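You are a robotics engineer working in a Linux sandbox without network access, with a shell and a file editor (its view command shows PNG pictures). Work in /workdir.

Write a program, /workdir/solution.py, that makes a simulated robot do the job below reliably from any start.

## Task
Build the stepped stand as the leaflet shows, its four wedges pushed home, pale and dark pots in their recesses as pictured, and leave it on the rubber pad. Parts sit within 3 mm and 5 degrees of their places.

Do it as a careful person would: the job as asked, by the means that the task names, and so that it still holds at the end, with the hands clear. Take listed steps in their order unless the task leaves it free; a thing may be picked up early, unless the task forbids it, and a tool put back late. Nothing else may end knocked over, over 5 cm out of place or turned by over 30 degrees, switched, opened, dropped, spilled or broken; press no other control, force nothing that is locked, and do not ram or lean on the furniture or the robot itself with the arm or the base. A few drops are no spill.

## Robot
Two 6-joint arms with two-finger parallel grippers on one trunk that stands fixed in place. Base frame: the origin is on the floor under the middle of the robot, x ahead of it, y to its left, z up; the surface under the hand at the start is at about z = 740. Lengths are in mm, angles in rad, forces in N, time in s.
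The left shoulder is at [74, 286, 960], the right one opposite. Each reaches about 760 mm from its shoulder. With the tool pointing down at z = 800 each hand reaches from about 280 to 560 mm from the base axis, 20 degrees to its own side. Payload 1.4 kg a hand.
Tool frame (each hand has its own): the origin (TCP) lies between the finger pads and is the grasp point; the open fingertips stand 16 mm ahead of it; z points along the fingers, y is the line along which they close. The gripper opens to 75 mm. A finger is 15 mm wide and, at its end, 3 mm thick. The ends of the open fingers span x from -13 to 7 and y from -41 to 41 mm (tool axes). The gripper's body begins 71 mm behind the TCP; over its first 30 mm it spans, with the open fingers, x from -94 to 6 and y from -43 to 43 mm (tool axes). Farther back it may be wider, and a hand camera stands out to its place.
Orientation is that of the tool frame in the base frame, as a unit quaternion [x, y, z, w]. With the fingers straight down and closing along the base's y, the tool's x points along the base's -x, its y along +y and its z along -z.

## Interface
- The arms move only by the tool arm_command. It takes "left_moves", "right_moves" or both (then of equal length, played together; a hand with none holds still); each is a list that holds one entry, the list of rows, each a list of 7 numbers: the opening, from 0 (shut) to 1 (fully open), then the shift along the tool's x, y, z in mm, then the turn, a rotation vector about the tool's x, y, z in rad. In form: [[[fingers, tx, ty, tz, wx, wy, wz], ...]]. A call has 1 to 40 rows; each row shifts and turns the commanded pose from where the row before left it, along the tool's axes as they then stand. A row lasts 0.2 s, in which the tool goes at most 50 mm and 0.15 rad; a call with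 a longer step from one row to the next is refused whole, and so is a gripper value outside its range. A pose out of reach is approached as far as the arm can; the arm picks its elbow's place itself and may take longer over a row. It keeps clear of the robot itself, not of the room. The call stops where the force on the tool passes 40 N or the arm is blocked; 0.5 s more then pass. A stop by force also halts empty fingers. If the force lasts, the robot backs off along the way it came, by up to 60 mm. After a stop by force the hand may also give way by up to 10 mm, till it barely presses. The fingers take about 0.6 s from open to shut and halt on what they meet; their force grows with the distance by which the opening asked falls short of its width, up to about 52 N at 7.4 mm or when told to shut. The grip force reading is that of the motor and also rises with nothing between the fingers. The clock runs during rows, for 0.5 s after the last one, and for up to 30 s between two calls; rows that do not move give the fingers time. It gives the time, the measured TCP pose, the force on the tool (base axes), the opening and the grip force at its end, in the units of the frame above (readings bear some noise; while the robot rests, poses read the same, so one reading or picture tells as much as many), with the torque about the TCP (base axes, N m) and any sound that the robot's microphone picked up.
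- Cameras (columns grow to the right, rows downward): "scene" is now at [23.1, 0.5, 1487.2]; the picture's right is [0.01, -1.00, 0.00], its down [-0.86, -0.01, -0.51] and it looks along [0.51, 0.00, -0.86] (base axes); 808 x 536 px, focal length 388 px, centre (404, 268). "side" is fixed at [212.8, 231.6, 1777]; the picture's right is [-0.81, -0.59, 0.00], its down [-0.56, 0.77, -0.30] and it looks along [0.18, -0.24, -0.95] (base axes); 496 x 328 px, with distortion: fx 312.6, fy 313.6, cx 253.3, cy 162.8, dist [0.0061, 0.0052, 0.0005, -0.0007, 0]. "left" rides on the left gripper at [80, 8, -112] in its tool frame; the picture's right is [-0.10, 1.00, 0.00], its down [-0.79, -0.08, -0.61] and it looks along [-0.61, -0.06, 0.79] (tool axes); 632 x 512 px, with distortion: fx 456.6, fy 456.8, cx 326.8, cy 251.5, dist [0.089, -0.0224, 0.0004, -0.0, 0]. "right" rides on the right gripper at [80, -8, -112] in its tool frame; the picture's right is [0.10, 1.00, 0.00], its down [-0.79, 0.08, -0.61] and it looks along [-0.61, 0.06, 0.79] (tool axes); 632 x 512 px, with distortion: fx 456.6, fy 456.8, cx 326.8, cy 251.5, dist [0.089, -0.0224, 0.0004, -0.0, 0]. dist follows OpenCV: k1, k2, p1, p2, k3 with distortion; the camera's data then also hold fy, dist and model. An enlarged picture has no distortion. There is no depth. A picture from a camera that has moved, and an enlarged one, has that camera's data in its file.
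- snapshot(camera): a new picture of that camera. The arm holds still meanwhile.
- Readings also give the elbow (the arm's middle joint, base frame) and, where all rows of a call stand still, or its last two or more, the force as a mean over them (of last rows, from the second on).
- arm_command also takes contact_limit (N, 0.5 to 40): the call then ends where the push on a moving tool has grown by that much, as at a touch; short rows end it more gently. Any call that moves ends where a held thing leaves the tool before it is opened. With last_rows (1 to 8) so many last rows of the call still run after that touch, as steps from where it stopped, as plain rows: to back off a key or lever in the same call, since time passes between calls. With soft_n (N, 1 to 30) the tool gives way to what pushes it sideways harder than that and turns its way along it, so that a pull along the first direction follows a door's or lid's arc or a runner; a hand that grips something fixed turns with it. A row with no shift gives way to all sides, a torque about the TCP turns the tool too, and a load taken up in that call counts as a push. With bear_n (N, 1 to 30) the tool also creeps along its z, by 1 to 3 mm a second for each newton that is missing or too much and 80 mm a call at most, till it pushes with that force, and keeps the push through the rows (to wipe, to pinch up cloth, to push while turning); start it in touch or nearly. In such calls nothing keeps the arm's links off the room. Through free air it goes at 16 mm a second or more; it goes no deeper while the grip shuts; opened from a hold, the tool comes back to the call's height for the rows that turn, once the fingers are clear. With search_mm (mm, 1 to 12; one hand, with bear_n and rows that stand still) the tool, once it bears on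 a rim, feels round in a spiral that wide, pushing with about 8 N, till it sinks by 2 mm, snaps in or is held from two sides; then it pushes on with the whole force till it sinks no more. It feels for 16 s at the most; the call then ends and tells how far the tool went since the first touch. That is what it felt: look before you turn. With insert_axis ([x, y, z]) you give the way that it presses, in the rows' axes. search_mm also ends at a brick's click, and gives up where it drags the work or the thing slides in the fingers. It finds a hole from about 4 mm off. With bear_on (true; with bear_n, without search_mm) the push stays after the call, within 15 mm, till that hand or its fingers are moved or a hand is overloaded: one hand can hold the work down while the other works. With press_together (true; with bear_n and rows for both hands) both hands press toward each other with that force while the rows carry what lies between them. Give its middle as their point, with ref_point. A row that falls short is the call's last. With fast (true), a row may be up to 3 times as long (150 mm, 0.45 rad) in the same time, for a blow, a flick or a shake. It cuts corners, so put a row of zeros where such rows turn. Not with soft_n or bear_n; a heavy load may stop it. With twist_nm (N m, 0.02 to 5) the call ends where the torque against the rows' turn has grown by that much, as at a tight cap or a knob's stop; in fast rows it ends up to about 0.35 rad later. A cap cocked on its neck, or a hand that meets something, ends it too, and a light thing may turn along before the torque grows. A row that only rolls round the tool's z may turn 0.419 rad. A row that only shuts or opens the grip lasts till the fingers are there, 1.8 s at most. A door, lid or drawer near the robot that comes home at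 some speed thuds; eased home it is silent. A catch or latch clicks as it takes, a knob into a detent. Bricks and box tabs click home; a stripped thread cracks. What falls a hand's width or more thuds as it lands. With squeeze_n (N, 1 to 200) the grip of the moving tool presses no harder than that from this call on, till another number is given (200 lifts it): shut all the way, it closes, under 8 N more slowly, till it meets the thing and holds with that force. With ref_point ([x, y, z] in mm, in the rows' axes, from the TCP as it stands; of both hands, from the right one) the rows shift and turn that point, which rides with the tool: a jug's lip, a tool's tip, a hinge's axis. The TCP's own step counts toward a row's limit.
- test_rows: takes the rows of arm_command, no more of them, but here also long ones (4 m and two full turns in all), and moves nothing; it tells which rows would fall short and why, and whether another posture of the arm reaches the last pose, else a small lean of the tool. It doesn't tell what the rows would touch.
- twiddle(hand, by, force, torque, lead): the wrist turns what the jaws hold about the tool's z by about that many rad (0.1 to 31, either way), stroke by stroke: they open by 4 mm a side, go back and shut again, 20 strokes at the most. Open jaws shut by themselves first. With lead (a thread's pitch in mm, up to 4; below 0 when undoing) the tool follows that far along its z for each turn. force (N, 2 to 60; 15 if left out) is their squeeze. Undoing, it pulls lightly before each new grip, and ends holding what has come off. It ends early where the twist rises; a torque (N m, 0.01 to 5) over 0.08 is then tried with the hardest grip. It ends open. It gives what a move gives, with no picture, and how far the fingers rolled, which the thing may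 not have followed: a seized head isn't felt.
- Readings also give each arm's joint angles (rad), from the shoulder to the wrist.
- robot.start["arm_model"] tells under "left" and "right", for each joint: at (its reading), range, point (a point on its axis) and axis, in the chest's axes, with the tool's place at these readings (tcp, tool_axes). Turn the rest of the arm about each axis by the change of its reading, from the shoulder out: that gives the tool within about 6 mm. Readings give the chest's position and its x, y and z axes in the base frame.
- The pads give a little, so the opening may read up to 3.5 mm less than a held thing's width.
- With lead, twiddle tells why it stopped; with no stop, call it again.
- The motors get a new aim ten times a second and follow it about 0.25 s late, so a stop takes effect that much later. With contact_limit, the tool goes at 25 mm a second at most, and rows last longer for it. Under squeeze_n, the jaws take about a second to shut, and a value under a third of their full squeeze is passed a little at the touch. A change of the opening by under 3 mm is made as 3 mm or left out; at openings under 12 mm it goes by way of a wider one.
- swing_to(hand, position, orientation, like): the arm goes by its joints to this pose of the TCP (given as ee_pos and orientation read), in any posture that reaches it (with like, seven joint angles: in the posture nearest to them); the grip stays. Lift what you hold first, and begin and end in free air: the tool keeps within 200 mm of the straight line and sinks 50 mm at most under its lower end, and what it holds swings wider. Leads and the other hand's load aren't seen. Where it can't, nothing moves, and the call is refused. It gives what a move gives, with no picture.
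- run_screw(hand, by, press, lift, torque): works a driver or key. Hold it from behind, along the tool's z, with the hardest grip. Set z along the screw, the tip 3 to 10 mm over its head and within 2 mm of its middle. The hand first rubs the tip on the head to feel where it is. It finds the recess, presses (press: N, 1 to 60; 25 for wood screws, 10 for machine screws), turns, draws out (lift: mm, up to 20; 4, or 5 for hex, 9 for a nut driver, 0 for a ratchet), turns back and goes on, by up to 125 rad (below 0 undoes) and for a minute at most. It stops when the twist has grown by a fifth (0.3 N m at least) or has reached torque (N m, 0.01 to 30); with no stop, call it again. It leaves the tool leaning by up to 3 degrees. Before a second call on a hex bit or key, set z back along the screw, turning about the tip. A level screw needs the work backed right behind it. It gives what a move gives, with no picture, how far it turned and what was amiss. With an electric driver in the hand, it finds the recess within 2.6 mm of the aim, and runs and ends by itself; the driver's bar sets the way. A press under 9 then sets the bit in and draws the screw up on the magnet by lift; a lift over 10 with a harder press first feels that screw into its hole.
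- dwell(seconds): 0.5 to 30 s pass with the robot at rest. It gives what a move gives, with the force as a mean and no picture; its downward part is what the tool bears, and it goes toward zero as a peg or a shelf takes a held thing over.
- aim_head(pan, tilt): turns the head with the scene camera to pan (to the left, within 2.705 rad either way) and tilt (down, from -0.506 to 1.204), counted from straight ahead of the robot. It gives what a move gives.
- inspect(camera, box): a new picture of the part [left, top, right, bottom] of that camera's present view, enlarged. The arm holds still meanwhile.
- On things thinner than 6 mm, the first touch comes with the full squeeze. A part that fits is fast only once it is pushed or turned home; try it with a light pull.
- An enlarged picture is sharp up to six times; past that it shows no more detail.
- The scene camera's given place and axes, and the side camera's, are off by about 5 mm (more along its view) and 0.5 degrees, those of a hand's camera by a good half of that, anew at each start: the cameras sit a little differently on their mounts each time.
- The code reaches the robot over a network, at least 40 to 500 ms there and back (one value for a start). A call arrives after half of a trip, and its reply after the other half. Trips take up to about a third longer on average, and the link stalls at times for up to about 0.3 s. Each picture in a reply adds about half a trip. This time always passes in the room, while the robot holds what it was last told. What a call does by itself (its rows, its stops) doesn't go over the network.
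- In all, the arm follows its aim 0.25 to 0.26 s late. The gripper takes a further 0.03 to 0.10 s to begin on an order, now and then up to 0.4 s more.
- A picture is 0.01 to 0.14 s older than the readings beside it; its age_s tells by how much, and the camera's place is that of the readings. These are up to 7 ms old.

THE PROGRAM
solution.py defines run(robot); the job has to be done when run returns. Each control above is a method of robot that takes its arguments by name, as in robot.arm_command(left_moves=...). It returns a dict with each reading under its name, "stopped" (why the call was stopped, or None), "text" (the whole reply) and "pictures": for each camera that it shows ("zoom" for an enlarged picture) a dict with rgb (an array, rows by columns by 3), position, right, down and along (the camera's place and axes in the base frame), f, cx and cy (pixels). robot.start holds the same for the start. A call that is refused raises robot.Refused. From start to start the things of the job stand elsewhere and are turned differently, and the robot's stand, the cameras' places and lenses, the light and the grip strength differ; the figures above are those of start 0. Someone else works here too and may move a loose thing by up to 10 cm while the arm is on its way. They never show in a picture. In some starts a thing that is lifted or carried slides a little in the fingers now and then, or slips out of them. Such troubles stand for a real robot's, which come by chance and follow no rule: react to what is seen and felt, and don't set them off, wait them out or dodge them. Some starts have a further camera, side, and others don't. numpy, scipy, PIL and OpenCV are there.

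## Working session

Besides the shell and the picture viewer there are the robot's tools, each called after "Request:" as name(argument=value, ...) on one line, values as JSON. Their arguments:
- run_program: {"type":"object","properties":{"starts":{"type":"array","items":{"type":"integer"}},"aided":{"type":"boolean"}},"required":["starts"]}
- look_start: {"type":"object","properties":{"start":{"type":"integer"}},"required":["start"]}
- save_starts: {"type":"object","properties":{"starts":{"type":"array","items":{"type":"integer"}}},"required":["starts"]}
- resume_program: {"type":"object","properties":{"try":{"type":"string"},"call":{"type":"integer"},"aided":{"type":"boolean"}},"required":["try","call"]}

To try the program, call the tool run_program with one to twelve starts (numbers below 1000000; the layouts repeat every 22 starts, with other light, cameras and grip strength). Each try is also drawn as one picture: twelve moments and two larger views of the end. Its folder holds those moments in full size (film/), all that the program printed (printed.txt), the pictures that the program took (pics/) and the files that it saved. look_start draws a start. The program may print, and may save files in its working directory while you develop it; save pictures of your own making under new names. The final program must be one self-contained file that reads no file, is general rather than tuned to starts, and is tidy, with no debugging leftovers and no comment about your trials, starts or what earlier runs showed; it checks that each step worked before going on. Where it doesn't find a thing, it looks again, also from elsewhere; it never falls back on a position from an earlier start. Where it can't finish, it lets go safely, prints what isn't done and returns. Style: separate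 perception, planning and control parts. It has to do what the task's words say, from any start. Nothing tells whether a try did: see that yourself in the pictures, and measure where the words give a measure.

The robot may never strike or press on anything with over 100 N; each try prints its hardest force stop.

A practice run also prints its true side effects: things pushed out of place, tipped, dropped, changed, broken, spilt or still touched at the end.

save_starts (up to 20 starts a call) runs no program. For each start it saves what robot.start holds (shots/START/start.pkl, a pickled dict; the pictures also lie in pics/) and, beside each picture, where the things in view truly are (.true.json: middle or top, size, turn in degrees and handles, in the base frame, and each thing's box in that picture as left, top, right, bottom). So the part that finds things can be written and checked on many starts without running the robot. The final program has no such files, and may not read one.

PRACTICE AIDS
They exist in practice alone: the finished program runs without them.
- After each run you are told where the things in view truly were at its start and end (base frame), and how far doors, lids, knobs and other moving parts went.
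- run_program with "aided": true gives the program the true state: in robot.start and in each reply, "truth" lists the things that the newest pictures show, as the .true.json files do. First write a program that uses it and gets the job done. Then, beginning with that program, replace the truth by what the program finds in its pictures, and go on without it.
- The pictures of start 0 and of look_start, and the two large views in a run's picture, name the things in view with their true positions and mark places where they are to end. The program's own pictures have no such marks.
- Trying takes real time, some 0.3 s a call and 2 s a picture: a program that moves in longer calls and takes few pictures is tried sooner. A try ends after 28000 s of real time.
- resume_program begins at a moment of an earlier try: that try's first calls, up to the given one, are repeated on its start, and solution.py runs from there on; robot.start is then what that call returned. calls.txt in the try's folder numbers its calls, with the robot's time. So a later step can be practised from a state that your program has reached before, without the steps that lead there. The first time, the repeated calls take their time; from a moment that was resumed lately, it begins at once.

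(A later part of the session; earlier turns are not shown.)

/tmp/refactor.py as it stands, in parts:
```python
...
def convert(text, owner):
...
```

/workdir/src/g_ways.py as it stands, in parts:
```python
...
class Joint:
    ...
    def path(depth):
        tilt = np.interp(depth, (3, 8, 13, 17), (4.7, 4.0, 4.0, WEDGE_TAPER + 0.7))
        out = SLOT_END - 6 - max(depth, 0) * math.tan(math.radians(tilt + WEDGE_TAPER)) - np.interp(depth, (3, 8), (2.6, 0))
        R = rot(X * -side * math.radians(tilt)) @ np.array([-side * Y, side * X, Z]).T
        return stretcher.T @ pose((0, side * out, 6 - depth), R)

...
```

Request:
run_program(starts=[200,201,202,203,204,205,206,207,208,209,210,211], aided=false)

```text
start 200: the program ran to its end; ended at 1783 s after 1101 calls; force stops 0; side effects: none; picture: runs/068_start200/film.png
truly, at the start (base frame, mm): rubber pad top [415.0, -50.0, 744.0], turned -90.0 degrees; stepped side board middle [399.0, -229.0, 847.0], turned 0.0 degrees; stepped side board middle [399.0, -281.0, 847.0], turned 0.0 degrees; tenoned stretcher middle [574.0, 221.0, 746.0], turned -88.0 degrees; tenoned stretcher middle [629.0, 215.0, 746.0], turned -90.0 degrees; wedge middle [570.0, -309.0, 765.0], turned 0.0 degrees; wedge middle [570.0, -343.0, 765.0], turned 0.0 degrees; wedge middle [570.0, -377.0, 765.0], turned 0.0 degrees; wedge middle [570.0, -411.0, 765.0], turned 0.0 degrees; step shelf middle [305.0, 221.0, 745.0], turned -93.0 degrees; pale little pot middle [590.0, -215.0, 768.0], turned -18.0 degrees; dark little pot middle [302.0, -388.0, 768.0], turned -105.0 degrees; step shelf middle [407.0, 222.0, 745.0], turned -94.0 degrees; dark little pot middle [380.0, -382.0, 768.0], turned -25.0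 degrees; pale little pot middle [413.0, -465.0, 768.0], turned 93.0 degrees; step shelf middle [491.0, 212.0, 745.0], turned -90.0 degrees
truly, at the end (base frame, mm): rubber pad top [415.0, -50.0, 744.0], turned -90.0 degrees; stepped side board middle [405.0, -153.0, 846.0], turned 0.0 degrees; stepped side board middle [405.0, 18.0, 847.0], turned 0.0 degrees; tenoned stretcher middle [464.0, -67.0, 772.0], turned -90.0 degrees; tenoned stretcher middle [340.0, -67.0, 772.0], turned -90.0 degrees; wedge middle [340.0, -167.0, 778.0], turned 90.0 degrees; wedge middle [340.0, 33.0, 778.0], turned -89.0 degrees; wedge middle [464.0, -167.0, 777.0], turned -90.0 degrees; wedge middle [464.0, 33.0, 779.0], turned -87.0 degrees; step shelf middle [330.0, -68.0, 807.0], turned -90.0 degrees; pale little pot middle [391.0, -107.0, 867.0], turned -90.0 degrees; dark little pot middle [391.0, -27.0, 867.0], turned 0.0 degrees; step shelf middle [391.0, -67.0, 839.0], turned -90.0 degrees; dark little pot middle [329.0, -107.0, 835.0], turned 0.0 degrees; pale little pot middle [455.0, -27.0, 899.0], turned 180.0 degrees; step shelf middle [454.0, -68.0, 871.0], turned -90.0 degrees
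The stand is built.

start 201: the program ran to its end; ended at 1629 s after 1097 calls; force stops 0; side effects: none; picture: runs/068_start201/film.png
truly, at the start (base frame, mm): rubber pad top [315.0, -100.0, 744.0], turned -90.0 degrees; stepped side board middle [299.0, -279.0, 847.0], turned 0.0 degrees; stepped side board middle [299.0, -331.0, 847.0], turned 0.0 degrees; tenoned stretcher middle [468.0, 171.0, 746.0], turned -89.0 degrees; tenoned stretcher middle [570.0, 92.0, 746.0], turned -90.0 degrees; wedge middle [470.0, -359.0, 765.0], turned 0.0 degrees; wedge middle [470.0, -393.0, 765.0], turned 0.0 degrees; wedge middle [470.0, -427.0, 765.0], turned 0.0 degrees; wedge middle [470.0, -461.0, 765.0], turned 0.0 degrees; step shelf middle [210.0, 168.0, 745.0], turned -89.0 degrees; pale little pot middle [278.0, -419.0, 768.0], turned -81.0 degrees; dark little pot middle [204.0, -498.0, 768.0], turned 30.0 degrees; step shelf middle [303.0, 163.0, 745.0], turned -94.0 degrees; dark little pot middle [383.0, -411.0, 768.0], turned 62.0 degrees; pale little pot middle [380.0, -509.0, 768.0], turned 32.0 degrees; step shelf middle [391.0, 162.0, 745.0], turned -90.0 degrees
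truly, at the end (base frame, mm): rubber pad top [315.0, -100.0, 744.0], turned -90.0 degrees; stepped side board middle [310.0, -207.0, 846.0], turned 2.0 degrees; stepped side board middle [303.0, -36.0, 847.0], turned 2.0 degrees; tenoned stretcher middle [365.0, -119.0, 772.0], turned -88.0 degrees; tenoned stretcher middle [242.0, -124.0, 772.0], turned -88.0 degrees; wedge middle [246.0, -224.0, 777.0], turned 92.0 degrees; wedge middle [237.0, -24.0, 777.0], turned -87.0 degrees; wedge middle [370.0, -219.0, 778.0], turned -87.0 degrees; wedge middle [361.0, -19.0, 779.0], turned -86.0 degrees; step shelf middle [355.0, -119.0, 871.0], turned -88.0 degrees; pale little pot middle [230.0, -84.0, 835.0], turned -87.0 degrees; dark little pot middle [357.0, -158.0, 899.0], turned -178.0 degrees; step shelf middle [293.0, -122.0, 839.0], turned -88.0 degrees; dark little pot middle [233.0, -164.0, 835.0], turned 93.0 degrees; pale little pot middle [354.0, -79.0, 899.0], turned 91.0 degrees; step shelf middle [232.0, -124.0, 807.0], turned -88.0 degrees
The stand is built.

start 202: the program ran to its end; ended at 2184 s after 1288 calls; force stops 0; side effects: none; picture: runs/068_start202/film.png
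truly, at the start (base frame, mm): rubber pad top [415.0, 0.0, 744.0], turned -90.0 degrees; stepped side board middle [400.0, -179.0, 847.0], turned 0.0 degrees; stepped side board middle [400.0, -231.0, 847.0], turned 0.0 degrees; tenoned stretcher middle [576.0, 254.0, 746.0], turned -89.0 degrees; tenoned stretcher middle [626.0, 274.0, 746.0], turned -90.0 degrees; wedge middle [570.0, -259.0, 765.0], turned 0.0 degrees; wedge middle [570.0, -293.0, 765.0], turned 0.0 degrees; wedge middle [570.0, -327.0, 765.0], turned 0.0 degrees; wedge middle [570.0, -361.0, 765.0], turned 0.0 degrees; step shelf middle [313.0, 268.0, 745.0], turned -90.0 degrees; pale little pot middle [377.0, -361.0, 768.0], turned 75.0 degrees; dark little pot middle [287.0, -316.0, 768.0], turned 53.0 degrees; step shelf middle [409.0, 265.0, 745.0], turned -93.0 degrees; dark little pot middle [582.0, -157.0, 768.0], turned -27.0 degrees; pale little pot middle [710.0, -237.0, 768.0], turned -124.0 degrees; step shelf middle [498.0, 277.0, 745.0], turned -89.0 degrees
truly, at the end (base frame, mm): rubber pad top [415.0, 0.0, 744.0], turned -90.0 degrees; stepped side board middle [404.0, -100.0, 847.0], turned 0.0 degrees; stepped side board middle [404.0, 72.0, 847.0], turned 0.0 degrees; tenoned stretcher middle [464.0, -14.0, 772.0], turned -90.0 degrees; tenoned stretcher middle [340.0, -15.0, 772.0], turned -90.0 degrees; wedge middle [341.0, -115.0, 778.0], turned 90.0 degrees; wedge middle [339.0, 85.0, 778.0], turned -89.0 degrees; wedge middle [465.0, -113.0, 777.0], turned -89.0 degrees; wedge middle [463.0, 86.0, 779.0], turned -89.0 degrees; step shelf middle [330.0, -14.0, 807.0], turned -89.0 degrees; pale little pot middle [432.0, -311.0, 761.0], turned 27.0 degrees;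 dark little pot middle [287.0, -316.0, 768.0], turned 53.0 degrees; step shelf middle [454.0, -14.0, 871.0], turned -89.0 degrees; dark little pot middle [582.0, -157.0, 768.0], turned -27.0 degrees; pale little pot middle [710.0, -237.0, 768.0], turned -124.0 degrees; step shelf middle [391.0, -14.0, 839.0], turned -89.0 degrees
Stopped: the pot went astray. Not done: the pots, the last check.

start 203: the program ran to its end; ended at 1598 s after 1074 calls; force stops 0; side effects: none; picture: runs/068_start203/film.png
truly, at the start (base frame, mm): rubber pad top [365.0, -50.0, 744.0], turned -90.0 degrees; stepped side board middle [350.0, -229.0, 847.0], turned 0.0 degrees; stepped side board middle [350.0, -281.0, 847.0], turned 0.0 degrees; tenoned stretcher middle [523.0, 224.0, 746.0], turned -87.0 degrees; tenoned stretcher middle [589.0, 196.0, 746.0], turned -89.0 degrees; wedge middle [520.0, -309.0, 765.0], turned 0.0 degrees; wedge middle [520.0, -343.0, 765.0], turned 0.0 degrees; wedge middle [520.0, -377.0, 765.0], turned 0.0 degrees; wedge middle [520.0, -411.0, 765.0], turned 0.0 degrees; step shelf middle [272.0, 215.0, 745.0], turned -89.0 degrees; pale little pot middle [517.0, -239.0, 768.0], turned -29.0 degrees; dark little pot middle [265.0, -463.0, 768.0], turned 173.0 degrees; step shelf middle [360.0, 223.0, 745.0], turned -89.0 degrees; dark little pot middle [639.0, -312.0, 768.0], turned -27.0 degrees; pale little pot middle [387.0, -395.0, 768.0], turned -32.0 degrees; step shelf middle [441.0, 212.0, 745.0], turned -90.0 degrees
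truly, at the end (base frame, mm): stepped side board middle [354.0, -154.0, 846.0], turned 1.0 degrees; stepped side board middle [350.0, 18.0, 846.0], turned 1.0 degrees; tenoned stretcher middle [411.0, -67.0, 772.0], turned -89.0 degrees; tenoned stretcher middle [287.0, -70.0, 772.0], turned -89.0 degrees; wedge middle [285.0, 30.0, 778.0], turned -88.0 degrees; wedge middle [414.0, -167.0, 778.0], turned -89.0 degrees; wedge middle [409.0, 33.0, 778.0], turned -87.0 degrees; step shelf middle [340.0, -68.0, 839.0], turned -89.0 degrees; pale little pot middle [277.0, -30.0, 835.0], turned -89.0 degrees; dark little pot middle [402.0, -107.0, 899.0], turned -89.0 degrees; step shelf middle [401.0, -68.0, 871.0], turned -89.0 degrees; dark little pot middle [339.0, -29.0, 867.0], turned 2.0 degrees; pale little pot middle [340.0, -109.0, 867.0], turned 1.0 degrees; step shelf middle [277.0, -70.0, 807.0], turned -89.0 degrees; pale little pot middle [399.0, -27.0, 899.0], turned -178.0 degrees; dark little pot middle [279.0, -109.0, 835.0], turned 1.0 degrees
The stand is built.

start 204: the program ran to its end; ended at 1952 s after 1221 calls; force stops 0; side effects: none; picture: runs/068_start204/film.png
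truly, at the start (base frame, mm): rubber pad top [365.0, 0.0, 744.0], turned -90.0 degrees; stepped side board middle [350.0, -179.0, 847.0], turned 0.0 degrees; stepped side board middle [350.0, -231.0, 847.0], turned 0.0 degrees; tenoned stretcher middle [522.0, 248.0, 746.0], turned -87.0 degrees; tenoned stretcher middle [577.0, 299.0, 746.0], turned -91.0 degrees; wedge middle [520.0, -259.0, 765.0], turned 0.0 degrees; wedge middle [520.0, -293.0, 765.0], turned 0.0 degrees; wedge middle [520.0, -327.0, 765.0], turned 0.0 degrees; wedge middle [520.0, -361.0, 765.0], turned 0.0 degrees; step shelf middle [246.0, 261.0, 745.0], turned -91.0 degrees; pale little pot middle [549.0, -188.0, 768.0], turned -72.0 degrees; dark little pot middle [262.0, -300.0, 768.0], turned 67.0 degrees; step shelf middle [352.0, 260.0, 745.0], turned -91.0 degrees; dark little pot middle [613.0, -289.0, 768.0], turned 17.0 degrees; pale little pot middle [358.0, -325.0, 768.0], turned -67.0 degrees; step shelf middle [441.0, 292.0, 745.0], turned -96.0 degrees
truly, at the end (base frame, mm): rubber pad top [365.0, 0.0, 744.0], turned -90.0 degrees; stepped side board middle [353.0, -105.0, 847.0], turned 1.0 degrees; stepped side board middle [351.0, 66.0, 846.0], turned 1.0 degrees; tenoned stretcher middle [411.0, -18.0, 772.0], turned -89.0 degrees; tenoned stretcher middle [287.0, -21.0, 772.0], turned -89.0 degrees; wedge middle [290.0, -121.0, 779.0], turned 91.0 degrees; wedge middle [285.0, 79.0, 778.0], turned -88.0 degrees; wedge middle [414.0, -118.0, 777.0], turned -89.0 degrees; wedge middle [409.0, 82.0, 779.0], turned -87.0 degrees; step shelf middle [401.0, -18.0, 871.0], turned -89.0 degrees; pale little pot middle [402.0, 22.0, 899.0], turned -89.0 degrees; dark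 little pot middle [339.0, 21.0, 867.0], turned 1.0 degrees; step shelf middle [339.0, -20.0, 839.0], turned -89.0 degrees; dark little pot middle [278.0, -61.0, 835.0], turned 1.0 degrees; pale little pot middle [340.0, -60.0, 867.0], turned -89.0 degrees; step shelf middle [278.0, -21.0, 807.0], turned 91.0 degrees
The stand is built.

start 205: the program ran to its end; ended at 1720 s after 1013 calls; force stops 0; side effects: none; picture: runs/068_start205/film.png
truly, at the start (base frame, mm): rubber pad top [415.0, 0.0, 744.0], turned -90.0 degrees; stepped side board middle [399.0, -179.0, 847.0], turned 0.0 degrees; stepped side board middle [399.0, -231.0, 847.0], turned 0.0 degrees; tenoned stretcher middle [567.0, 265.0, 746.0], turned -90.0 degrees; tenoned stretcher middle [621.0, 272.0, 746.0], turned -93.0 degrees; wedge middle [570.0, -259.0, 765.0], turned 0.0 degrees; wedge middle [570.0, -293.0, 765.0], turned 0.0 degrees; wedge middle [570.0, -327.0, 765.0], turned 0.0 degrees; wedge middle [570.0, -361.0, 765.0], turned 0.0 degrees; step shelf middle [315.0, 262.0, 745.0], turned -90.0 degrees; pale little pot middle [307.0, -285.0, 768.0], turned -104.0 degrees; dark little pot middle [319.0, -389.0, 768.0], turned -15.0 degrees; step shelf middle [403.0, 262.0, 745.0], turned -90.0 degrees; dark little pot middle [389.0, -309.0, 768.0], turned -79.0 degrees; pale little pot middle [571.0, -187.0, 768.0], turned 27.0 degrees; step shelf middle [485.0, 274.0, 745.0], turned -94.0 degrees
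truly, at the end (base frame, mm): rubber pad top [415.0, 0.0, 744.0], turned -90.0 degrees; stepped side board middle [408.0, -111.0, 846.0], turned 1.0 degrees; stepped side board middle [404.0, 61.0, 846.0], turned 1.0 degrees; tenoned stretcher middle [466.0, -24.0, 772.0], turned -89.0 degrees; tenoned stretcher middle [342.0, -27.0, 772.0], turned -89.0 degrees; wedge middle [344.0, -127.0, 778.0], turned 91.0 degrees; wedge middle [339.0, 73.0, 778.0], turned -88.0 degrees; wedge middle [468.0, -123.0, 778.0], turned -88.0 degrees; wedge middle [463.0, 76.0, 778.0], turned -88.0 degrees; step shelf middle [332.0, -27.0, 807.0], turned -89.0 degrees; pale little pot middle [394.0, -65.0, 867.0], turned -89.0 degrees; dark little pot middle [456.0, -65.0, 899.0], turned 91.0 degrees; step shelf middle [394.0, -25.0, 839.0], turned -89.0 degrees; dark little pot middle [392.0, 15.0, 867.0], turned -89.0 degrees; pale little pot middle [330.0, 14.0, 835.0], turned 1.0 degrees; step shelf middle [456.0, -24.0, 871.0], turned -89.0 degrees
The stand is built.

start 206: the program ran to its end; ended at 1599 s after 1095 calls; force stops 0; side effects: none; picture: runs/068_start206/film.png
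truly, at the start (base frame, mm): rubber pad top [415.0, 0.0, 744.0], turned -90.0 degrees; stepped side board middle [399.0, -179.0, 847.0], turned 0.0 degrees; stepped side board middle [399.0, -231.0, 847.0], turned 0.0 degrees; tenoned stretcher middle [569.0, 252.0, 746.0], turned -88.0 degrees; tenoned stretcher middle [629.0, 254.0, 746.0], turned -90.0 degrees; wedge middle [570.0, -259.0, 765.0], turned 0.0 degrees; wedge middle [570.0, -293.0, 765.0], turned 0.0 degrees; wedge middle [570.0, -327.0, 765.0], turned 0.0 degrees; wedge middle [570.0, -361.0, 765.0], turned 0.0 degrees; step shelf middle [314.0, 260.0, 745.0], turned -90.0 degrees; pale little pot middle [323.0, -298.0, 768.0], turned 44.0 degrees; dark little pot middle [317.0, -396.0, 768.0], turned -92.0 degrees; step shelf middle [414.0, 266.0, 745.0], turned -90.0 degrees; dark little pot middle [429.0, -301.0, 768.0], turned -67.0 degrees; pale little pot middle [394.0, -383.0, 768.0], turned -77.0 degrees; step shelf middle [498.0, 261.0, 745.0], turned -88.0 degrees
truly, at the end (base frame, mm): rubber pad top [415.0, 0.0, 744.0], turned -90.0 degrees; stepped side board middle [405.0, -100.0, 847.0], turned 1.0 degrees; stepped side board middle [401.0, 71.0, 847.0], turned 1.0 degrees; tenoned stretcher middle [462.0, -13.0, 772.0], turned -89.0 degrees; tenoned stretcher middle [338.0, -15.0, 772.0], turned -89.0 degrees; wedge middle [340.0, -115.0, 778.0], turned 90.0 degrees; wedge middle [336.0, 84.0, 777.0], turned -88.0 degrees; wedge middle [464.0, -113.0, 778.0], turned -89.0 degrees; wedge middle [460.0, 87.0, 778.0], turned -88.0 degrees; step shelf middle [391.0, -14.0, 839.0], turned -89.0 degrees; pale little pot middle [327.0, 24.0, 835.0], turned 92.0 degrees; dark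 little pot middle [389.0, 26.0, 867.0], turned 1.0 degrees; step shelf middle [328.0, -16.0, 807.0], turned -89.0 degrees; dark little pot middle [329.0, -55.0, 835.0], turned -89.0 degrees; pale little pot middle [450.0, 27.0, 899.0], turned 1.0 degrees; step shelf middle [452.0, -13.0, 871.0], turned -89.0 degrees
The stand is built.

start 207: the program ran to its end; ended at 1752 s after 1076 calls; force stops 0; side effects: none; picture: runs/068_start207/film.png
truly, at the start (base frame, mm): rubber pad top [365.0, -50.0, 744.0], turned -90.0 degrees; stepped side board middle [350.0, -229.0, 847.0], turned 0.0 degrees; stepped side board middle [350.0, -281.0, 847.0], turned 0.0 degrees; tenoned stretcher middle [518.0, 220.0, 746.0], turned -89.0 degrees; tenoned stretcher middle [587.0, 159.0, 746.0], turned -87.0 degrees; wedge middle [520.0, -309.0, 765.0], turned 0.0 degrees; wedge middle [520.0, -343.0, 765.0], turned 0.0 degrees; wedge middle [520.0, -377.0, 765.0], turned 0.0 degrees; wedge middle [520.0, -411.0, 765.0], turned 0.0 degrees; step shelf middle [277.0, 212.0, 745.0], turned -90.0 degrees; pale little pot middle [331.0, -331.0, 768.0], turned -9.0 degrees; dark little pot middle [239.0, -341.0, 768.0], turned -83.0 degrees; step shelf middle [358.0, 210.0, 745.0], turned -87.0 degrees; dark little pot middle [587.0, -359.0, 768.0], turned -89.0 degrees; pale little pot middle [408.0, -434.0, 768.0], turned 117.0 degrees; step shelf middle [442.0, 223.0, 745.0], turned -89.0 degrees
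truly, at the end (base frame, mm): rubber pad top [365.0, -50.0, 744.0], turned -90.0 degrees; stepped side board middle [353.0, -159.0, 846.0], turned 7.0 degrees; stepped side board middle [331.0, 11.0, 846.0], turned 7.0 degrees; tenoned stretcher middle [401.0, -67.0, 772.0], turned -83.0 degrees; tenoned stretcher middle [278.0, -82.0, 772.0], turned -83.0 degrees; wedge middle [290.0, -181.0, 778.0], turned 96.0 degrees; wedge middle [266.0, 18.0, 779.0], turned -82.0 degrees; wedge middle [413.0, -166.0, 777.0], turned -83.0 degrees; wedge middle [389.0, 32.0, 778.0], turned -82.0 degrees; step shelf middle [269.0, -83.0, 807.0], turned -83.0 degrees; pale little pot middle [264.0, -42.0, 835.0], turned 8.0 degrees; dark little pot middle [274.0, -123.0, 835.0], turned 8.0 degrees; step shelf middle [391.0, -68.0, 871.0], turned -83.0 degrees; dark little pot middle [325.0, -36.0, 867.0], turned -83.0 degrees; pale little pot middle [387.0, -28.0, 899.0], turned -174.0 degrees; step shelf middle [330.0, -75.0, 839.0], turned -83.0 degrees
The stand is built.

start 208: the program ran to its end; ended at 1924 s after 1151 calls; force stops 0; side effects: none; picture: runs/068_start208/film.png
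truly, at the start (base frame, mm): rubber pad top [415.0, -50.0, 744.0], turned -90.0 degrees; stepped side board middle [399.0, -229.0, 847.0], turned 0.0 degrees; stepped side board middle [399.0, -281.0, 847.0], turned 0.0 degrees; tenoned stretcher middle [557.0, 102.0, 746.0], turned 89.0 degrees; tenoned stretcher middle [651.0, 254.0, 746.0], turned -87.0 degrees; wedge middle [570.0, -309.0, 765.0], turned 0.0 degrees; wedge middle [570.0, -343.0, 765.0], turned 0.0 degrees; wedge middle [570.0, -377.0, 765.0], turned 0.0 degrees; wedge middle [570.0, -411.0, 765.0], turned 0.0 degrees; step shelf middle [323.0, 210.0, 745.0], turned -87.0 degrees; pale little pot middle [313.0, -376.0, 768.0], turned 46.0 degrees; dark little pot middle [307.0, -465.0, 768.0], turned -101.0 degrees; step shelf middle [413.0, 210.0, 745.0], turned -88.0 degrees; dark little pot middle [702.0, -420.0, 768.0], turned 166.0 degrees; pale little pot middle [395.0, -427.0, 768.0], turned -107.0 degrees; step shelf middle [494.0, 232.0, 745.0], turned -90.0 degrees
truly, at the end (base frame, mm): rubber pad top [415.0, -50.0, 744.0], turned -90.0 degrees; stepped side board middle [407.0, -153.0, 846.0], turned 1.0 degrees; stepped side board middle [405.0, 18.0, 847.0], turned 1.0 degrees; tenoned stretcher middle [465.0, -67.0, 772.0], turned 91.0 degrees; tenoned stretcher middle [341.0, -68.0, 772.0], turned -89.0 degrees; wedge middle [343.0, -168.0, 778.0], turned 90.0 degrees; wedge middle [340.0, 32.0, 778.0], turned -89.0 degrees; wedge middle [466.0, -167.0, 777.0], turned -90.0 degrees; wedge middle [464.0, 33.0, 778.0], turned -89.0 degrees; step shelf middle [331.0, -69.0, 807.0], turned -89.0 degrees; pale little pot middle [331.0, -28.0, 835.0], turned 91.0 degrees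; dark little pot middle [457.0, -107.0, 899.0], turned 1.0 degrees; step shelf middle [394.0, -68.0, 839.0], turned -89.0 degrees; dark little pot middle [394.0, -28.0, 867.0], turned -179.0 degrees; pale little pot middle [456.0, -27.0, 899.0], turned 0.0 degrees; step shelf middle [456.0, -68.0, 871.0], turned -89.0 degrees
The stand is built.

start 209: the program ran to its end; ended at 1927 s after 1159 calls; force stops 0; side effects: none; picture: runs/068_start209/film.png
truly, at the start (base frame, mm): rubber pad top [415.0, 0.0, 744.0], turned -90.0 degrees; stepped side board middle [400.0, -179.0, 847.0], turned 0.0 degrees; stepped side board middle [400.0, -231.0, 847.0], turned 0.0 degrees; tenoned stretcher middle [570.0, 251.0, 746.0], turned -90.0 degrees; tenoned stretcher middle [641.0, 313.0, 746.0], turned -93.0 degrees; wedge middle [570.0, -259.0, 765.0], turned 0.0 degrees; wedge middle [570.0, -293.0, 765.0], turned 0.0 degrees; wedge middle [570.0, -327.0, 765.0], turned 0.0 degrees; wedge middle [570.0, -361.0, 765.0], turned 0.0 degrees; step shelf middle [307.0, 271.0, 745.0], turned -85.0 degrees; pale little pot middle [295.0, -314.0, 768.0], turned -76.0 degrees; dark little pot middle [285.0, -396.0, 768.0], turned -140.0 degrees; step shelf middle [403.0, 262.0, 745.0], turned -90.0 degrees; dark little pot middle [401.0, -377.0, 768.0], turned 66.0 degrees; pale little pot middle [721.0, -379.0, 768.0], turned -23.0 degrees; step shelf middle [497.0, 269.0, 745.0], turned -85.0 degrees
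truly, at the end (base frame, mm): stepped side board middle [404.0, -104.0, 847.0], turned 1.0 degrees; stepped side board middle [401.0, 67.0, 846.0], turned 1.0 degrees; tenoned stretcher middle [463.0, -18.0, 772.0], turned -89.0 degrees; tenoned stretcher middle [338.0, -20.0, 772.0], turned -89.0 degrees; wedge middle [339.0, -120.0, 780.0], turned 90.0 degrees; wedge middle [337.0, 80.0, 778.0], turned -89.0 degrees; wedge middle [464.0, -118.0, 777.0], turned -90.0 degrees; wedge middle [461.0, 82.0, 778.0], turned -88.0 degrees; step shelf middle [390.0, -19.0, 839.0], turned -89.0 degrees; pale little pot middle [391.0, -58.0, 867.0], turned 1.0 degrees; dark little pot middle [454.0, -57.0, 899.0], turned -89.0 degrees; step shelf middle [328.0, -20.0, 807.0], turned -89.0 degrees; dark little pot middle [390.0, 21.0, 867.0], turned 90.0 degrees; pale little pot middle [453.0, 23.0, 899.0], turned 0.0 degrees; step shelf middle [453.0, -18.0, 871.0], turned -89.0 degrees; pale little pot middle [327.0, 21.0, 835.0], turned -89.0 degrees
The stand is built.

start 210: the program ran to its end; ended at 2051 s after 1116 calls; force stops 0; side effects: none; picture: runs/068_start210/film.png
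truly, at the start (base frame, mm): rubber pad top [415.0, -50.0, 744.0], turned -90.0 degrees; stepped side board middle [399.0, -229.0, 847.0], turned 0.0 degrees; stepped side board middle [399.0, -281.0, 847.0], turned 0.0 degrees; tenoned stretcher middle [573.0, 209.0, 746.0], turned -93.0 degrees; tenoned stretcher middle [629.0, 215.0, 746.0], turned -90.0 degrees; wedge middle [570.0, -309.0, 765.0], turned 0.0 degrees; wedge middle [570.0, -343.0, 765.0], turned 0.0 degrees; wedge middle [570.0, -377.0, 765.0], turned 0.0 degrees; wedge middle [570.0, -411.0, 765.0], turned 0.0 degrees; step shelf middle [311.0, 222.0, 745.0], turned -87.0 degrees; pale little pot middle [380.0, -372.0, 768.0], turned -85.0 degrees; dark little pot middle [293.0, -399.0, 768.0], turned -113.0 degrees; step shelf middle [410.0, 225.0, 745.0], turned -91.0 degrees; dark little pot middle [567.0, -462.0, 768.0], turned -108.0 degrees; pale little pot middle [475.0, -443.0, 768.0], turned -167.0 degrees; step shelf middle [491.0, 212.0, 745.0], turned -90.0 degrees
truly, at the end (base frame, mm): rubber pad top [415.0, -50.0, 744.0], turned -90.0 degrees; stepped side board middle [410.0, -156.0, 847.0], turned 3.0 degrees; stepped side board middle [401.0, 15.0, 847.0], turned 3.0 degrees; tenoned stretcher middle [465.0, -67.0, 772.0], turned -87.0 degrees; tenoned stretcher middle [341.0, -74.0, 772.0], turned -87.0 degrees; wedge middle [346.0, -174.0, 778.0], turned 93.0 degrees; wedge middle [335.0, 26.0, 778.0], turned -86.0 degrees; wedge middle [471.0, -167.0, 777.0], turned -87.0 degrees; wedge middle [460.0, 32.0, 778.0], turned -85.0 degrees; step shelf middle [454.0, -68.0, 871.0], turned -87.0 degrees; pale little pot middle [452.0, -28.0, 899.0], turned 3.0 degrees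; dark little pot middle [334.0, -114.0, 835.0], turned 3.0 degrees; step shelf middle [392.0, -72.0, 839.0], turned -87.0 degrees; dark little pot middle [457.0, -108.0, 899.0], turned 3.0 degrees; pale little pot middle [395.0, -112.0, 867.0], turned -87.0 degrees; step shelf middle [331.0, -74.0, 807.0], turned -87.0 degrees
The stand is built.

start 211: the program ran to its end; ended at 1687 s after 1068 calls; force stops 0; side effects: none; picture: runs/068_start211/film.png
truly, at the start (base frame, mm): rubber pad top [365.0, -100.0, 744.0], turned -90.0 degrees; stepped side board middle [349.0, -279.0, 847.0], turned 0.0 degrees; stepped side board middle [349.0, -331.0, 847.0], turned 0.0 degrees; tenoned stretcher middle [503.0, 162.0, 746.0], turned -89.0 degrees; tenoned stretcher middle [570.0, 178.0, 746.0], turned -92.0 degrees; wedge middle [520.0, -359.0, 765.0], turned 0.0 degrees; wedge middle [520.0, -393.0, 765.0], turned 0.0 degrees; wedge middle [520.0, -427.0, 765.0], turned 0.0 degrees; wedge middle [520.0, -461.0, 765.0], turned 0.0 degrees; step shelf middle [265.0, 162.0, 745.0], turned -90.0 degrees; pale little pot middle [241.0, -402.0, 768.0], turned -93.0 degrees; dark little pot middle [271.0, -483.0, 768.0], turned -88.0 degrees; step shelf middle [364.0, 166.0, 745.0], turned -92.0 degrees; dark little pot middle [387.0, -472.0, 768.0], turned -1.0 degrees; pale little pot middle [363.0, -395.0, 768.0], turned 143.0 degrees; step shelf middle [441.0, 162.0, 745.0], turned -90.0 degrees
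truly, at the end (base frame, mm): rubber pad top [365.0, -100.0, 744.0], turned -90.0 degrees; stepped side board middle [355.0, -202.0, 847.0], turned 1.0 degrees; stepped side board middle [352.0, -31.0, 846.0], turned 1.0 degrees; tenoned stretcher middle [289.0, -118.0, 772.0], turned -89.0 degrees; tenoned stretcher middle [413.0, -115.0, 772.0], turned -89.0 degrees; wedge middle [292.0, -218.0, 777.0], turned 91.0 degrees; wedge middle [287.0, -18.0, 778.0], turned -88.0 degrees; wedge middle [415.0, -215.0, 778.0], turned -89.0 degrees; wedge middle [410.0, -15.0, 778.0], turned -86.0 degrees; step shelf middle [403.0, -115.0, 871.0], turned -89.0 degrees; pale little pot middle [279.0, -79.0, 835.0], turned 1.0 degrees; dark little pot middle [340.0, -77.0, 867.0], turned 1.0 degrees; step shelf middle [279.0, -119.0, 807.0], turned -89.0 degrees; dark little pot middle [281.0, -159.0, 835.0], turned 91.0 degrees; pale little pot middle [341.0, -158.0, 867.0], turned -179.0 degrees; step shelf middle [341.0, -117.0, 839.0], turned -89.0 degrees
The stand is built.
```

```bash
cd /workdir; cat tools/score.py | head -50; grep -n "^PAD\b\|^PAD =\|^PAD_Z\|^WEDGE_HOME\|^BOARD_Y\|^STEP_X\|^MORTISE_X\|^RECESS\|^POST_X" src/c_shapes.py src/g_ways.py src/f_frame.py| cut -c1-170; python3 -c "
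from PIL import Image
print(Image.open('runs/068_start202/film.png').size)"; ls runs/068_start202/film
```

```text
"""score.py RUNPREFIX: where the parts truly ended, in the frame of the two boards"""
import pickle,sys,glob,numpy as np
np.set_printoptions(precision=1,suppress=True,linewidth=200)
for d in sorted(glob.glob('/workdir/runs/%s*'%sys.argv[1])):
    try: tr=pickle.load(open(d+'/truths.pkl','rb'))[-1][3]
    except Exception: continue
    tr=tr.get('things',tr) if isinstance(tr,dict) else tr or []
    of=lambda w:[x for x in tr if w in x['name']]
    B=sorted((np.array(x['centre']) for x in of('board')),key=lambda c:c[1])
    if len(B)<2: continue
    y=(B[1]-B[0])*(1,1,0); span=np.linalg.norm(y); y/=span; R=np.array([np.cross(y,(0,0,1)),y,(0,0,1)]); o=(B[0]+B[1])/2*(1,1,0)+(0,0,744)
    goals={'stretcher':[(x,0,27.6) for x in (-64.5,59.5)],'wedge':[(x,s*100,35.5) for x in (-64.5,59.5) for s in (1,-1)],'shelf':[(x,0,z+5) for x,z in zip((-74.5,-12.5,49.5),(58,90,122))],'sign':[(93,0,183-10+22.6)],'pot':[(x,s*40,z+33.5) for x,z in zip((-74.5,-12.5,49.5),(58,90,122)) for s in (1,-1)]}
    out=[]
    for w,G in goals.items():
        e=[]
        for x in of(w):
            if 'holder' in x['name']: continue
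            p=R@(np.array(x['centre'])-o); g=min(G,key=lambda g:np.linalg.norm(p-g))
            e.append('far' if np.linalg.norm(p-g)>20 else '%.0f,%.0f,%.1f'%tuple(p-g) if w=='wedge' or np.linalg.norm(p-g)>2 else '.')
        out.append(w[:3]+' '+' '.join(e))
    print(d.split('/')[-1],'span %.0f'%span,' | '.join(out))
src/c_shapes.py:110:BOARD_Y = 86.0
src/c_shapes.py:111:STEP_X, STEP_Z = (-74.5, -12.5, 49.5), (58.0, 90.0, 122.0)
src/c_shapes.py:112:MORTISE_X, MORTISE_Z = (-64.5, 59.5), 28.0
src/c_shapes.py:113:POST_X, SLOT_Z = 93.0, 183.0
src/c_shapes.py:115:RECESS_Y, RECESS_Z = 40.0, 6.0
src/c_shapes.py:180:PAD = Shape([block((-125, 125), (-135, 135), (-4, 0))], GREY, spacing=5.0)
(1280, 1000)
00_0s.png
01_57s.png
02_107s.png
03_211s.png
04_331s.png
05_511s.png
06_746s.png
07_924s.png
08_1138s.png
09_1489s.png
10_1833s.png
11_2184s.png
```

View /workdir/runs/068_start202/film.png

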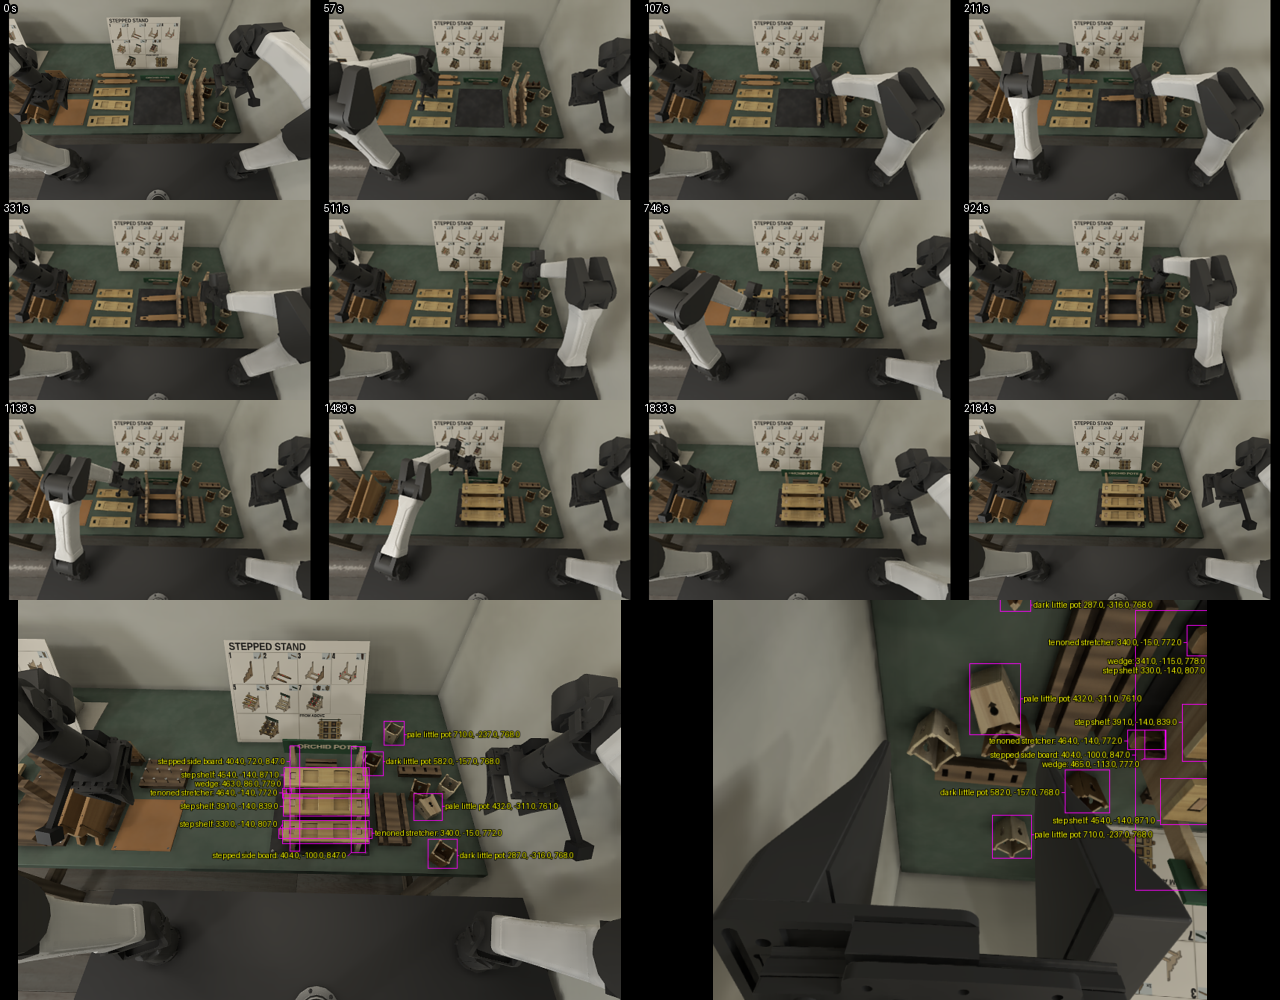

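```bash
cd /workdir; cat > tools/score2.py <<'E'
"""score2.py: scores end states given as lines 'start|pad x y|kind x y z yaw;...' on stdin"""
import sys,numpy as np
for line in sys.stdin:
    if '|' not in line: continue
    name,pad,rest=line.strip().split('|'); pad=np.array(pad.split(),float)
    T=[(e.split()[0],np.array(e.split()[1:4],float),float(e.split()[4])) for e in rest.split(';')]
    B=sorted((p for k,p,_ in T if k=='b'),key=lambda c:c[1])
    y=(B[1]-B[0])*(1,1,0); span=np.linalg.norm(y); y/=span; R=np.array([np.cross(y,(0,0,1)),y,(0,0,1)]); o=(B[0]+B[1])/2*(1,1,0)+(0,0,744)
    yaw=np.degrees(np.arctan2(-y[0],y[1]))
    S=list(zip((-74.5,-12.5,49.5),(58,90,122)))
    goals={'t':[(x,0,27.6) for x in (-64.5,59.5)],'w':[(x,s*100,34) for x in (-64.5,59.5) for s in (1,-1)],'s':[(x,0,z+5) for x,z in S],
     'p':[(x,s*40,z+33.5) for (x,z),s in zip(S,(1,-1,1))],'d':[(x,-s*40,z+33.5) for (x,z),s in zip(S,(1,-1,1))]}
    worst={}; turn=0
    for k,p,a in T:
        if k=='b': continue
        q=R@(p-o); e=min(np.linalg.norm(q-g) for g in goals[k]); worst[k]=max(worst.get(k,0),e); turn=max(turn,abs((a-yaw+45)%90-45))
    feet=np.array([o+R.T@np.array([x,s*92,0]) for x in (-103,103) for s in (1,-1)])[:,:2]-pad
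    print(name,'span %.0f'%span,' '.join('%s %.1f'%kv for kv in worst.items()),'turn %.1f'%turn,'pad margin %.0f'%(np.array((125,135))-np.abs(feet)).min())
E
python3 tools/score2.py <<'E'
200|415 -50|b 405 -153 846 0;b 405 18 847 0;t 464 -67 772 -90;t 340 -67 772 -90;w 340 -167 778 90;w 340 33 778 -89;w 464 -167 777 -90;w 464 33 779 -87;s 330 -68 807 -90;p 391 -107 867 -90;d 391 -27 867 0;s 391 -67 839 -90;d 329 -107 835 0;p 455 -27 899 180;s 454 -68 871 -90
201|315 -100|b 310 -207 846 2;b 303 -36 847 2;t 365 -119 772 -88;t 242 -124 772 -88;w 246 -224 777 92;w 237 -24 777 -87;w 370 -219 778 -87;w 361 -19 779 -86;s 355 -119 871 -88;p 230 -84 835 -87;d 357 -158 899 -178;s 293 -122 839 -88;d 233 -164 835 93;p 354 -79 899 91;s 232 -124 807 -88
203|365 -50|b 354 -154 846 1;b 350 18 846 1;t 411 -67 772 -89;t 287 -70 772 -89;w 285 30 778 -88;w 414 -167 778 -89;w 409 33 778 -87;s 340 -68 839 -89;p 277 -30 835 -89;d 402 -107 899 -89;s 401 -68 871 -89;d 339 -29 867 2;p 340 -109 867 1;s 277 -70 807 -89;p 399 -27 899 -178;d 279 -109 835 1
204|365 0|b 353 -105 847 1;b 351 66 846 1;t 411 -18 772 -89;t 287 -21 772 -89;w 290 -121 779 91;w 285 79 778 -88;w 414 -118 777 -89;w 409 82 779 -87;s 401 -18 871 -89;p 402 22 899 -89;d 339 21 867 1;s 339 -20 839 -89;d 278 -61 835 1;p 340 -60 867 -89;s 278 -21 807 91
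205|415 0|b 408 -111 846 1;b 404 61 846 1;t 466 -24 772 -89;t 342 -27 772 -89;w 344 -127 778 91;w 339 73 778 -88;w 468 -123 778 -88;w 463 76 778 -88;s 332 -27 807 -89;p 394 -65 867 -89;d 456 -65 899 91;s 394 -25 839 -89;d 392 15 867 -89;p 330 14 835 1;s 456 -24 871 -89
206|415 0|b 405 -100 847 1;b 401 71 847 1;t 462 -13 772 -89;t 338 -15 772 -89;w 340 -115 778 90;w 336 84 777 -88;w 464 -113 778 -89;w 460 87 778 -88;s 391 -14 839 -89;p 327 24 835 92;d 389 26 867 1;s 328 -16 807 -89;d 329 -55 835 -89;p 450 27 899 1;s 452 -13 871 -89
207|365 -50|b 353 -159 846 7;b 331 11 846 7;t 401 -67 772 -83;t 278 -82 772 -83;w 290 -181 778 96;w 266 18 779 -82;w 413 -166 777 -83;w 389 32 778 -82;s 269 -83 807 -83;p 264 -42 835 8;d 274 -123 835 8;s 391 -68 871 -83;d 325 -36 867 -83;p 387 -28 899 -174;s 330 -75 839 -83
208|415 -50|b 407 -153 846 1;b 405 18 847 1;t 465 -67 772 91;t 341 -68 772 -89;w 343 -168 778 90;w 340 32 778 -89;w 466 -167 777 -90;w 464 33 778 -89;s 331 -69 807 -89;p 331 -28 835 91;d 457 -107 899 1;s 394 -68 839 -89;d 394 -28 867 -179;p 456 -27 899 0;s 456 -68 871 -89
209|415 0|b 404 -104 847 1;b 401 67 846 1;t 463 -18 772 -89;t 338 -20 772 -89;w 339 -120 780 90;w 337 80 778 -89;w 464 -118 777 -90;w 461 82 778 -88;s 390 -19 839 -89;p 391 -58 867 1;d 454 -57 899 -89;s 328 -20 807 -89;d 390 21 867 90;p 453 23 899 0;s 453 -18 871 -89;p 327 21 835 -89
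210|415 -50|b 410 -156 847 3;b 401 15 847 3;t 465 -67 772 -87;t 341 -74 772 -87;w 346 -174 778 93;w 335 26 778 -86;w 471 -167 777 -87;w 460 32 778 -85;s 454 -68 871 -87;p 452 -28 899 3;d 334 -114 835 3;s 392 -72 839 -87;d 457 -108 899 3;p 395 -112 867 -87;s 331 -74 807 -87
211|365 -100|b 355 -202 847 1;b 352 -31 846 1;t 289 -118 772 -89;t 413 -115 772 -89;w 292 -218 777 91;w 287 -18 778 -88;w 415 -215 778 -89;w 410 -15 778 -86;s 403 -115 871 -89;p 279 -79 835 1;d 340 -77 867 1;s 279 -119 807 -89;d 281 -159 835 91;p 341 -158 867 -179;s 341 -117 839 -89
E
grep -n "def board_shape" -A16 src/c_shapes.py | cut -c1-160; grep -n "WEDGE_HOME" src/[a-g]*.py | head -3
```

```text
200 span 171 t 0.8 w 1.2 s 1.6 p 1.7 d 1.7 turn 3.0 pad margin 12
201 span 171 t 1.0 w 1.4 s 1.1 p 0.9 d 1.6 turn 1.7 pad margin 10
203 span 172 t 0.8 w 0.5 s 1.2 p 1.6 d 1.0 turn 1.7 pad margin 7
204 span 171 t 1.0 w 1.8 s 1.0 p 1.4 d 0.8 turn 2.3 pad margin 8
205 span 172 t 0.8 w 0.6 s 0.6 p 1.1 d 1.3 turn 0.7 pad margin 11
206 span 171 t 1.2 w 1.3 s 0.9 p 1.7 d 1.4 turn 1.3 pad margin 8
207 span 171 t 0.8 w 1.7 s 1.0 p 2.2 d 0.9 turn 1.4 pad margin -12
208 span 171 t 0.7 w 1.2 s 1.2 p 1.1 d 1.2 turn 0.7 pad margin 12
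209 span 171 t 1.2 w 2.2 s 1.1 p 1.9 d 1.5 turn 1.0 pad margin 8
210 span 171 t 0.6 w 1.3 s 1.3 p 1.0 d 1.0 turn 2.0 pad margin 8
211 span 171 t 0.6 w 1.6 s 1.2 p 1.5 d 1.8 turn 3.0 pad margin 9
121:def board_shape():
122-    def slab(x, z):
123-        return block(x, (-6, 6), z)
124-
125-    a, b = MORTISE_X
126-    low, high = MORTISE_Z - 7, MORTISE_Z + 7.3
127-    solids = [slab((-105.5, 105.5), (0, low)), slab((-105.5, 105.5), (high, STEP_Z[0]))]
128-    solids += [slab(x, (low, high)) for x in ((-105.5, a - 10.8), (a + 10.8, b - 10.8), (b + 10.8, 105.5))]
129-    solids += [slab((STEP_X[i] - 31, 105.5), STEP_Z[i - 1:i + 1]) for i in (1, 2)]
130-    for x, z in zip(STEP_X, STEP_Z):
131-        solids += loft(*(((x - half, x + half), (-6, 6), z + up) for half, up in ((10, 0), (10, 8), (8, 10))))
132-    solids += [slab((80.5, 105.5), (STEP_Z[2], SLOT_Z))]
133-    prong = loft(*(((half, 12.5), (-6, 6), z) for half, z in ((3.8, SLOT_Z), (3.8, 202), (5.2, 205))))
134-    solids += [s + (POST_X, 0, 0) for s in mirrored(prong, 0)]
135-    return Shape(solids)
136-
137-
src/c_shapes.py:118:WEDGE_TAPER, WEDGE_HOME, SLOT_END = 5.7, 18.5, 107.7
src/g_ways.py:159:                  overrun=WEDGE_HOME + 2, tight=True)
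src/g_ways.py:160:    rest = Joint(path, WEDGE_HOME, across, mouth.play, push=(12, 12), aside=side * along, enough=1.8, tight=True)
```

```bash
cd /workdir; python3 - <<'E'
import glob,os
from PIL import Image, ImageDraw
ims=[]
for s in range(200,212):
    fs=sorted(glob.glob('runs/068_start%d/pics/*zoom.png'%s),key=lambda p:int(os.path.basename(p).split('_')[0]))
    i=Image.open(fs[-1]).convert('RGB'); i=i.resize((480,int(i.height*480/i.width))); ImageDraw.Draw(i).text((5,5),str(s),fill=(255,255,0)); ims.append(i)
h=ims[0].height; S=Image.new('RGB',(480*4,h*3))
for k,i in enumerate(ims): S.paste(i,(k%4*480,k//4*h))
S.save('/tmp/a.jpg',quality=90); print('ok')
E
```

```text
ok
```

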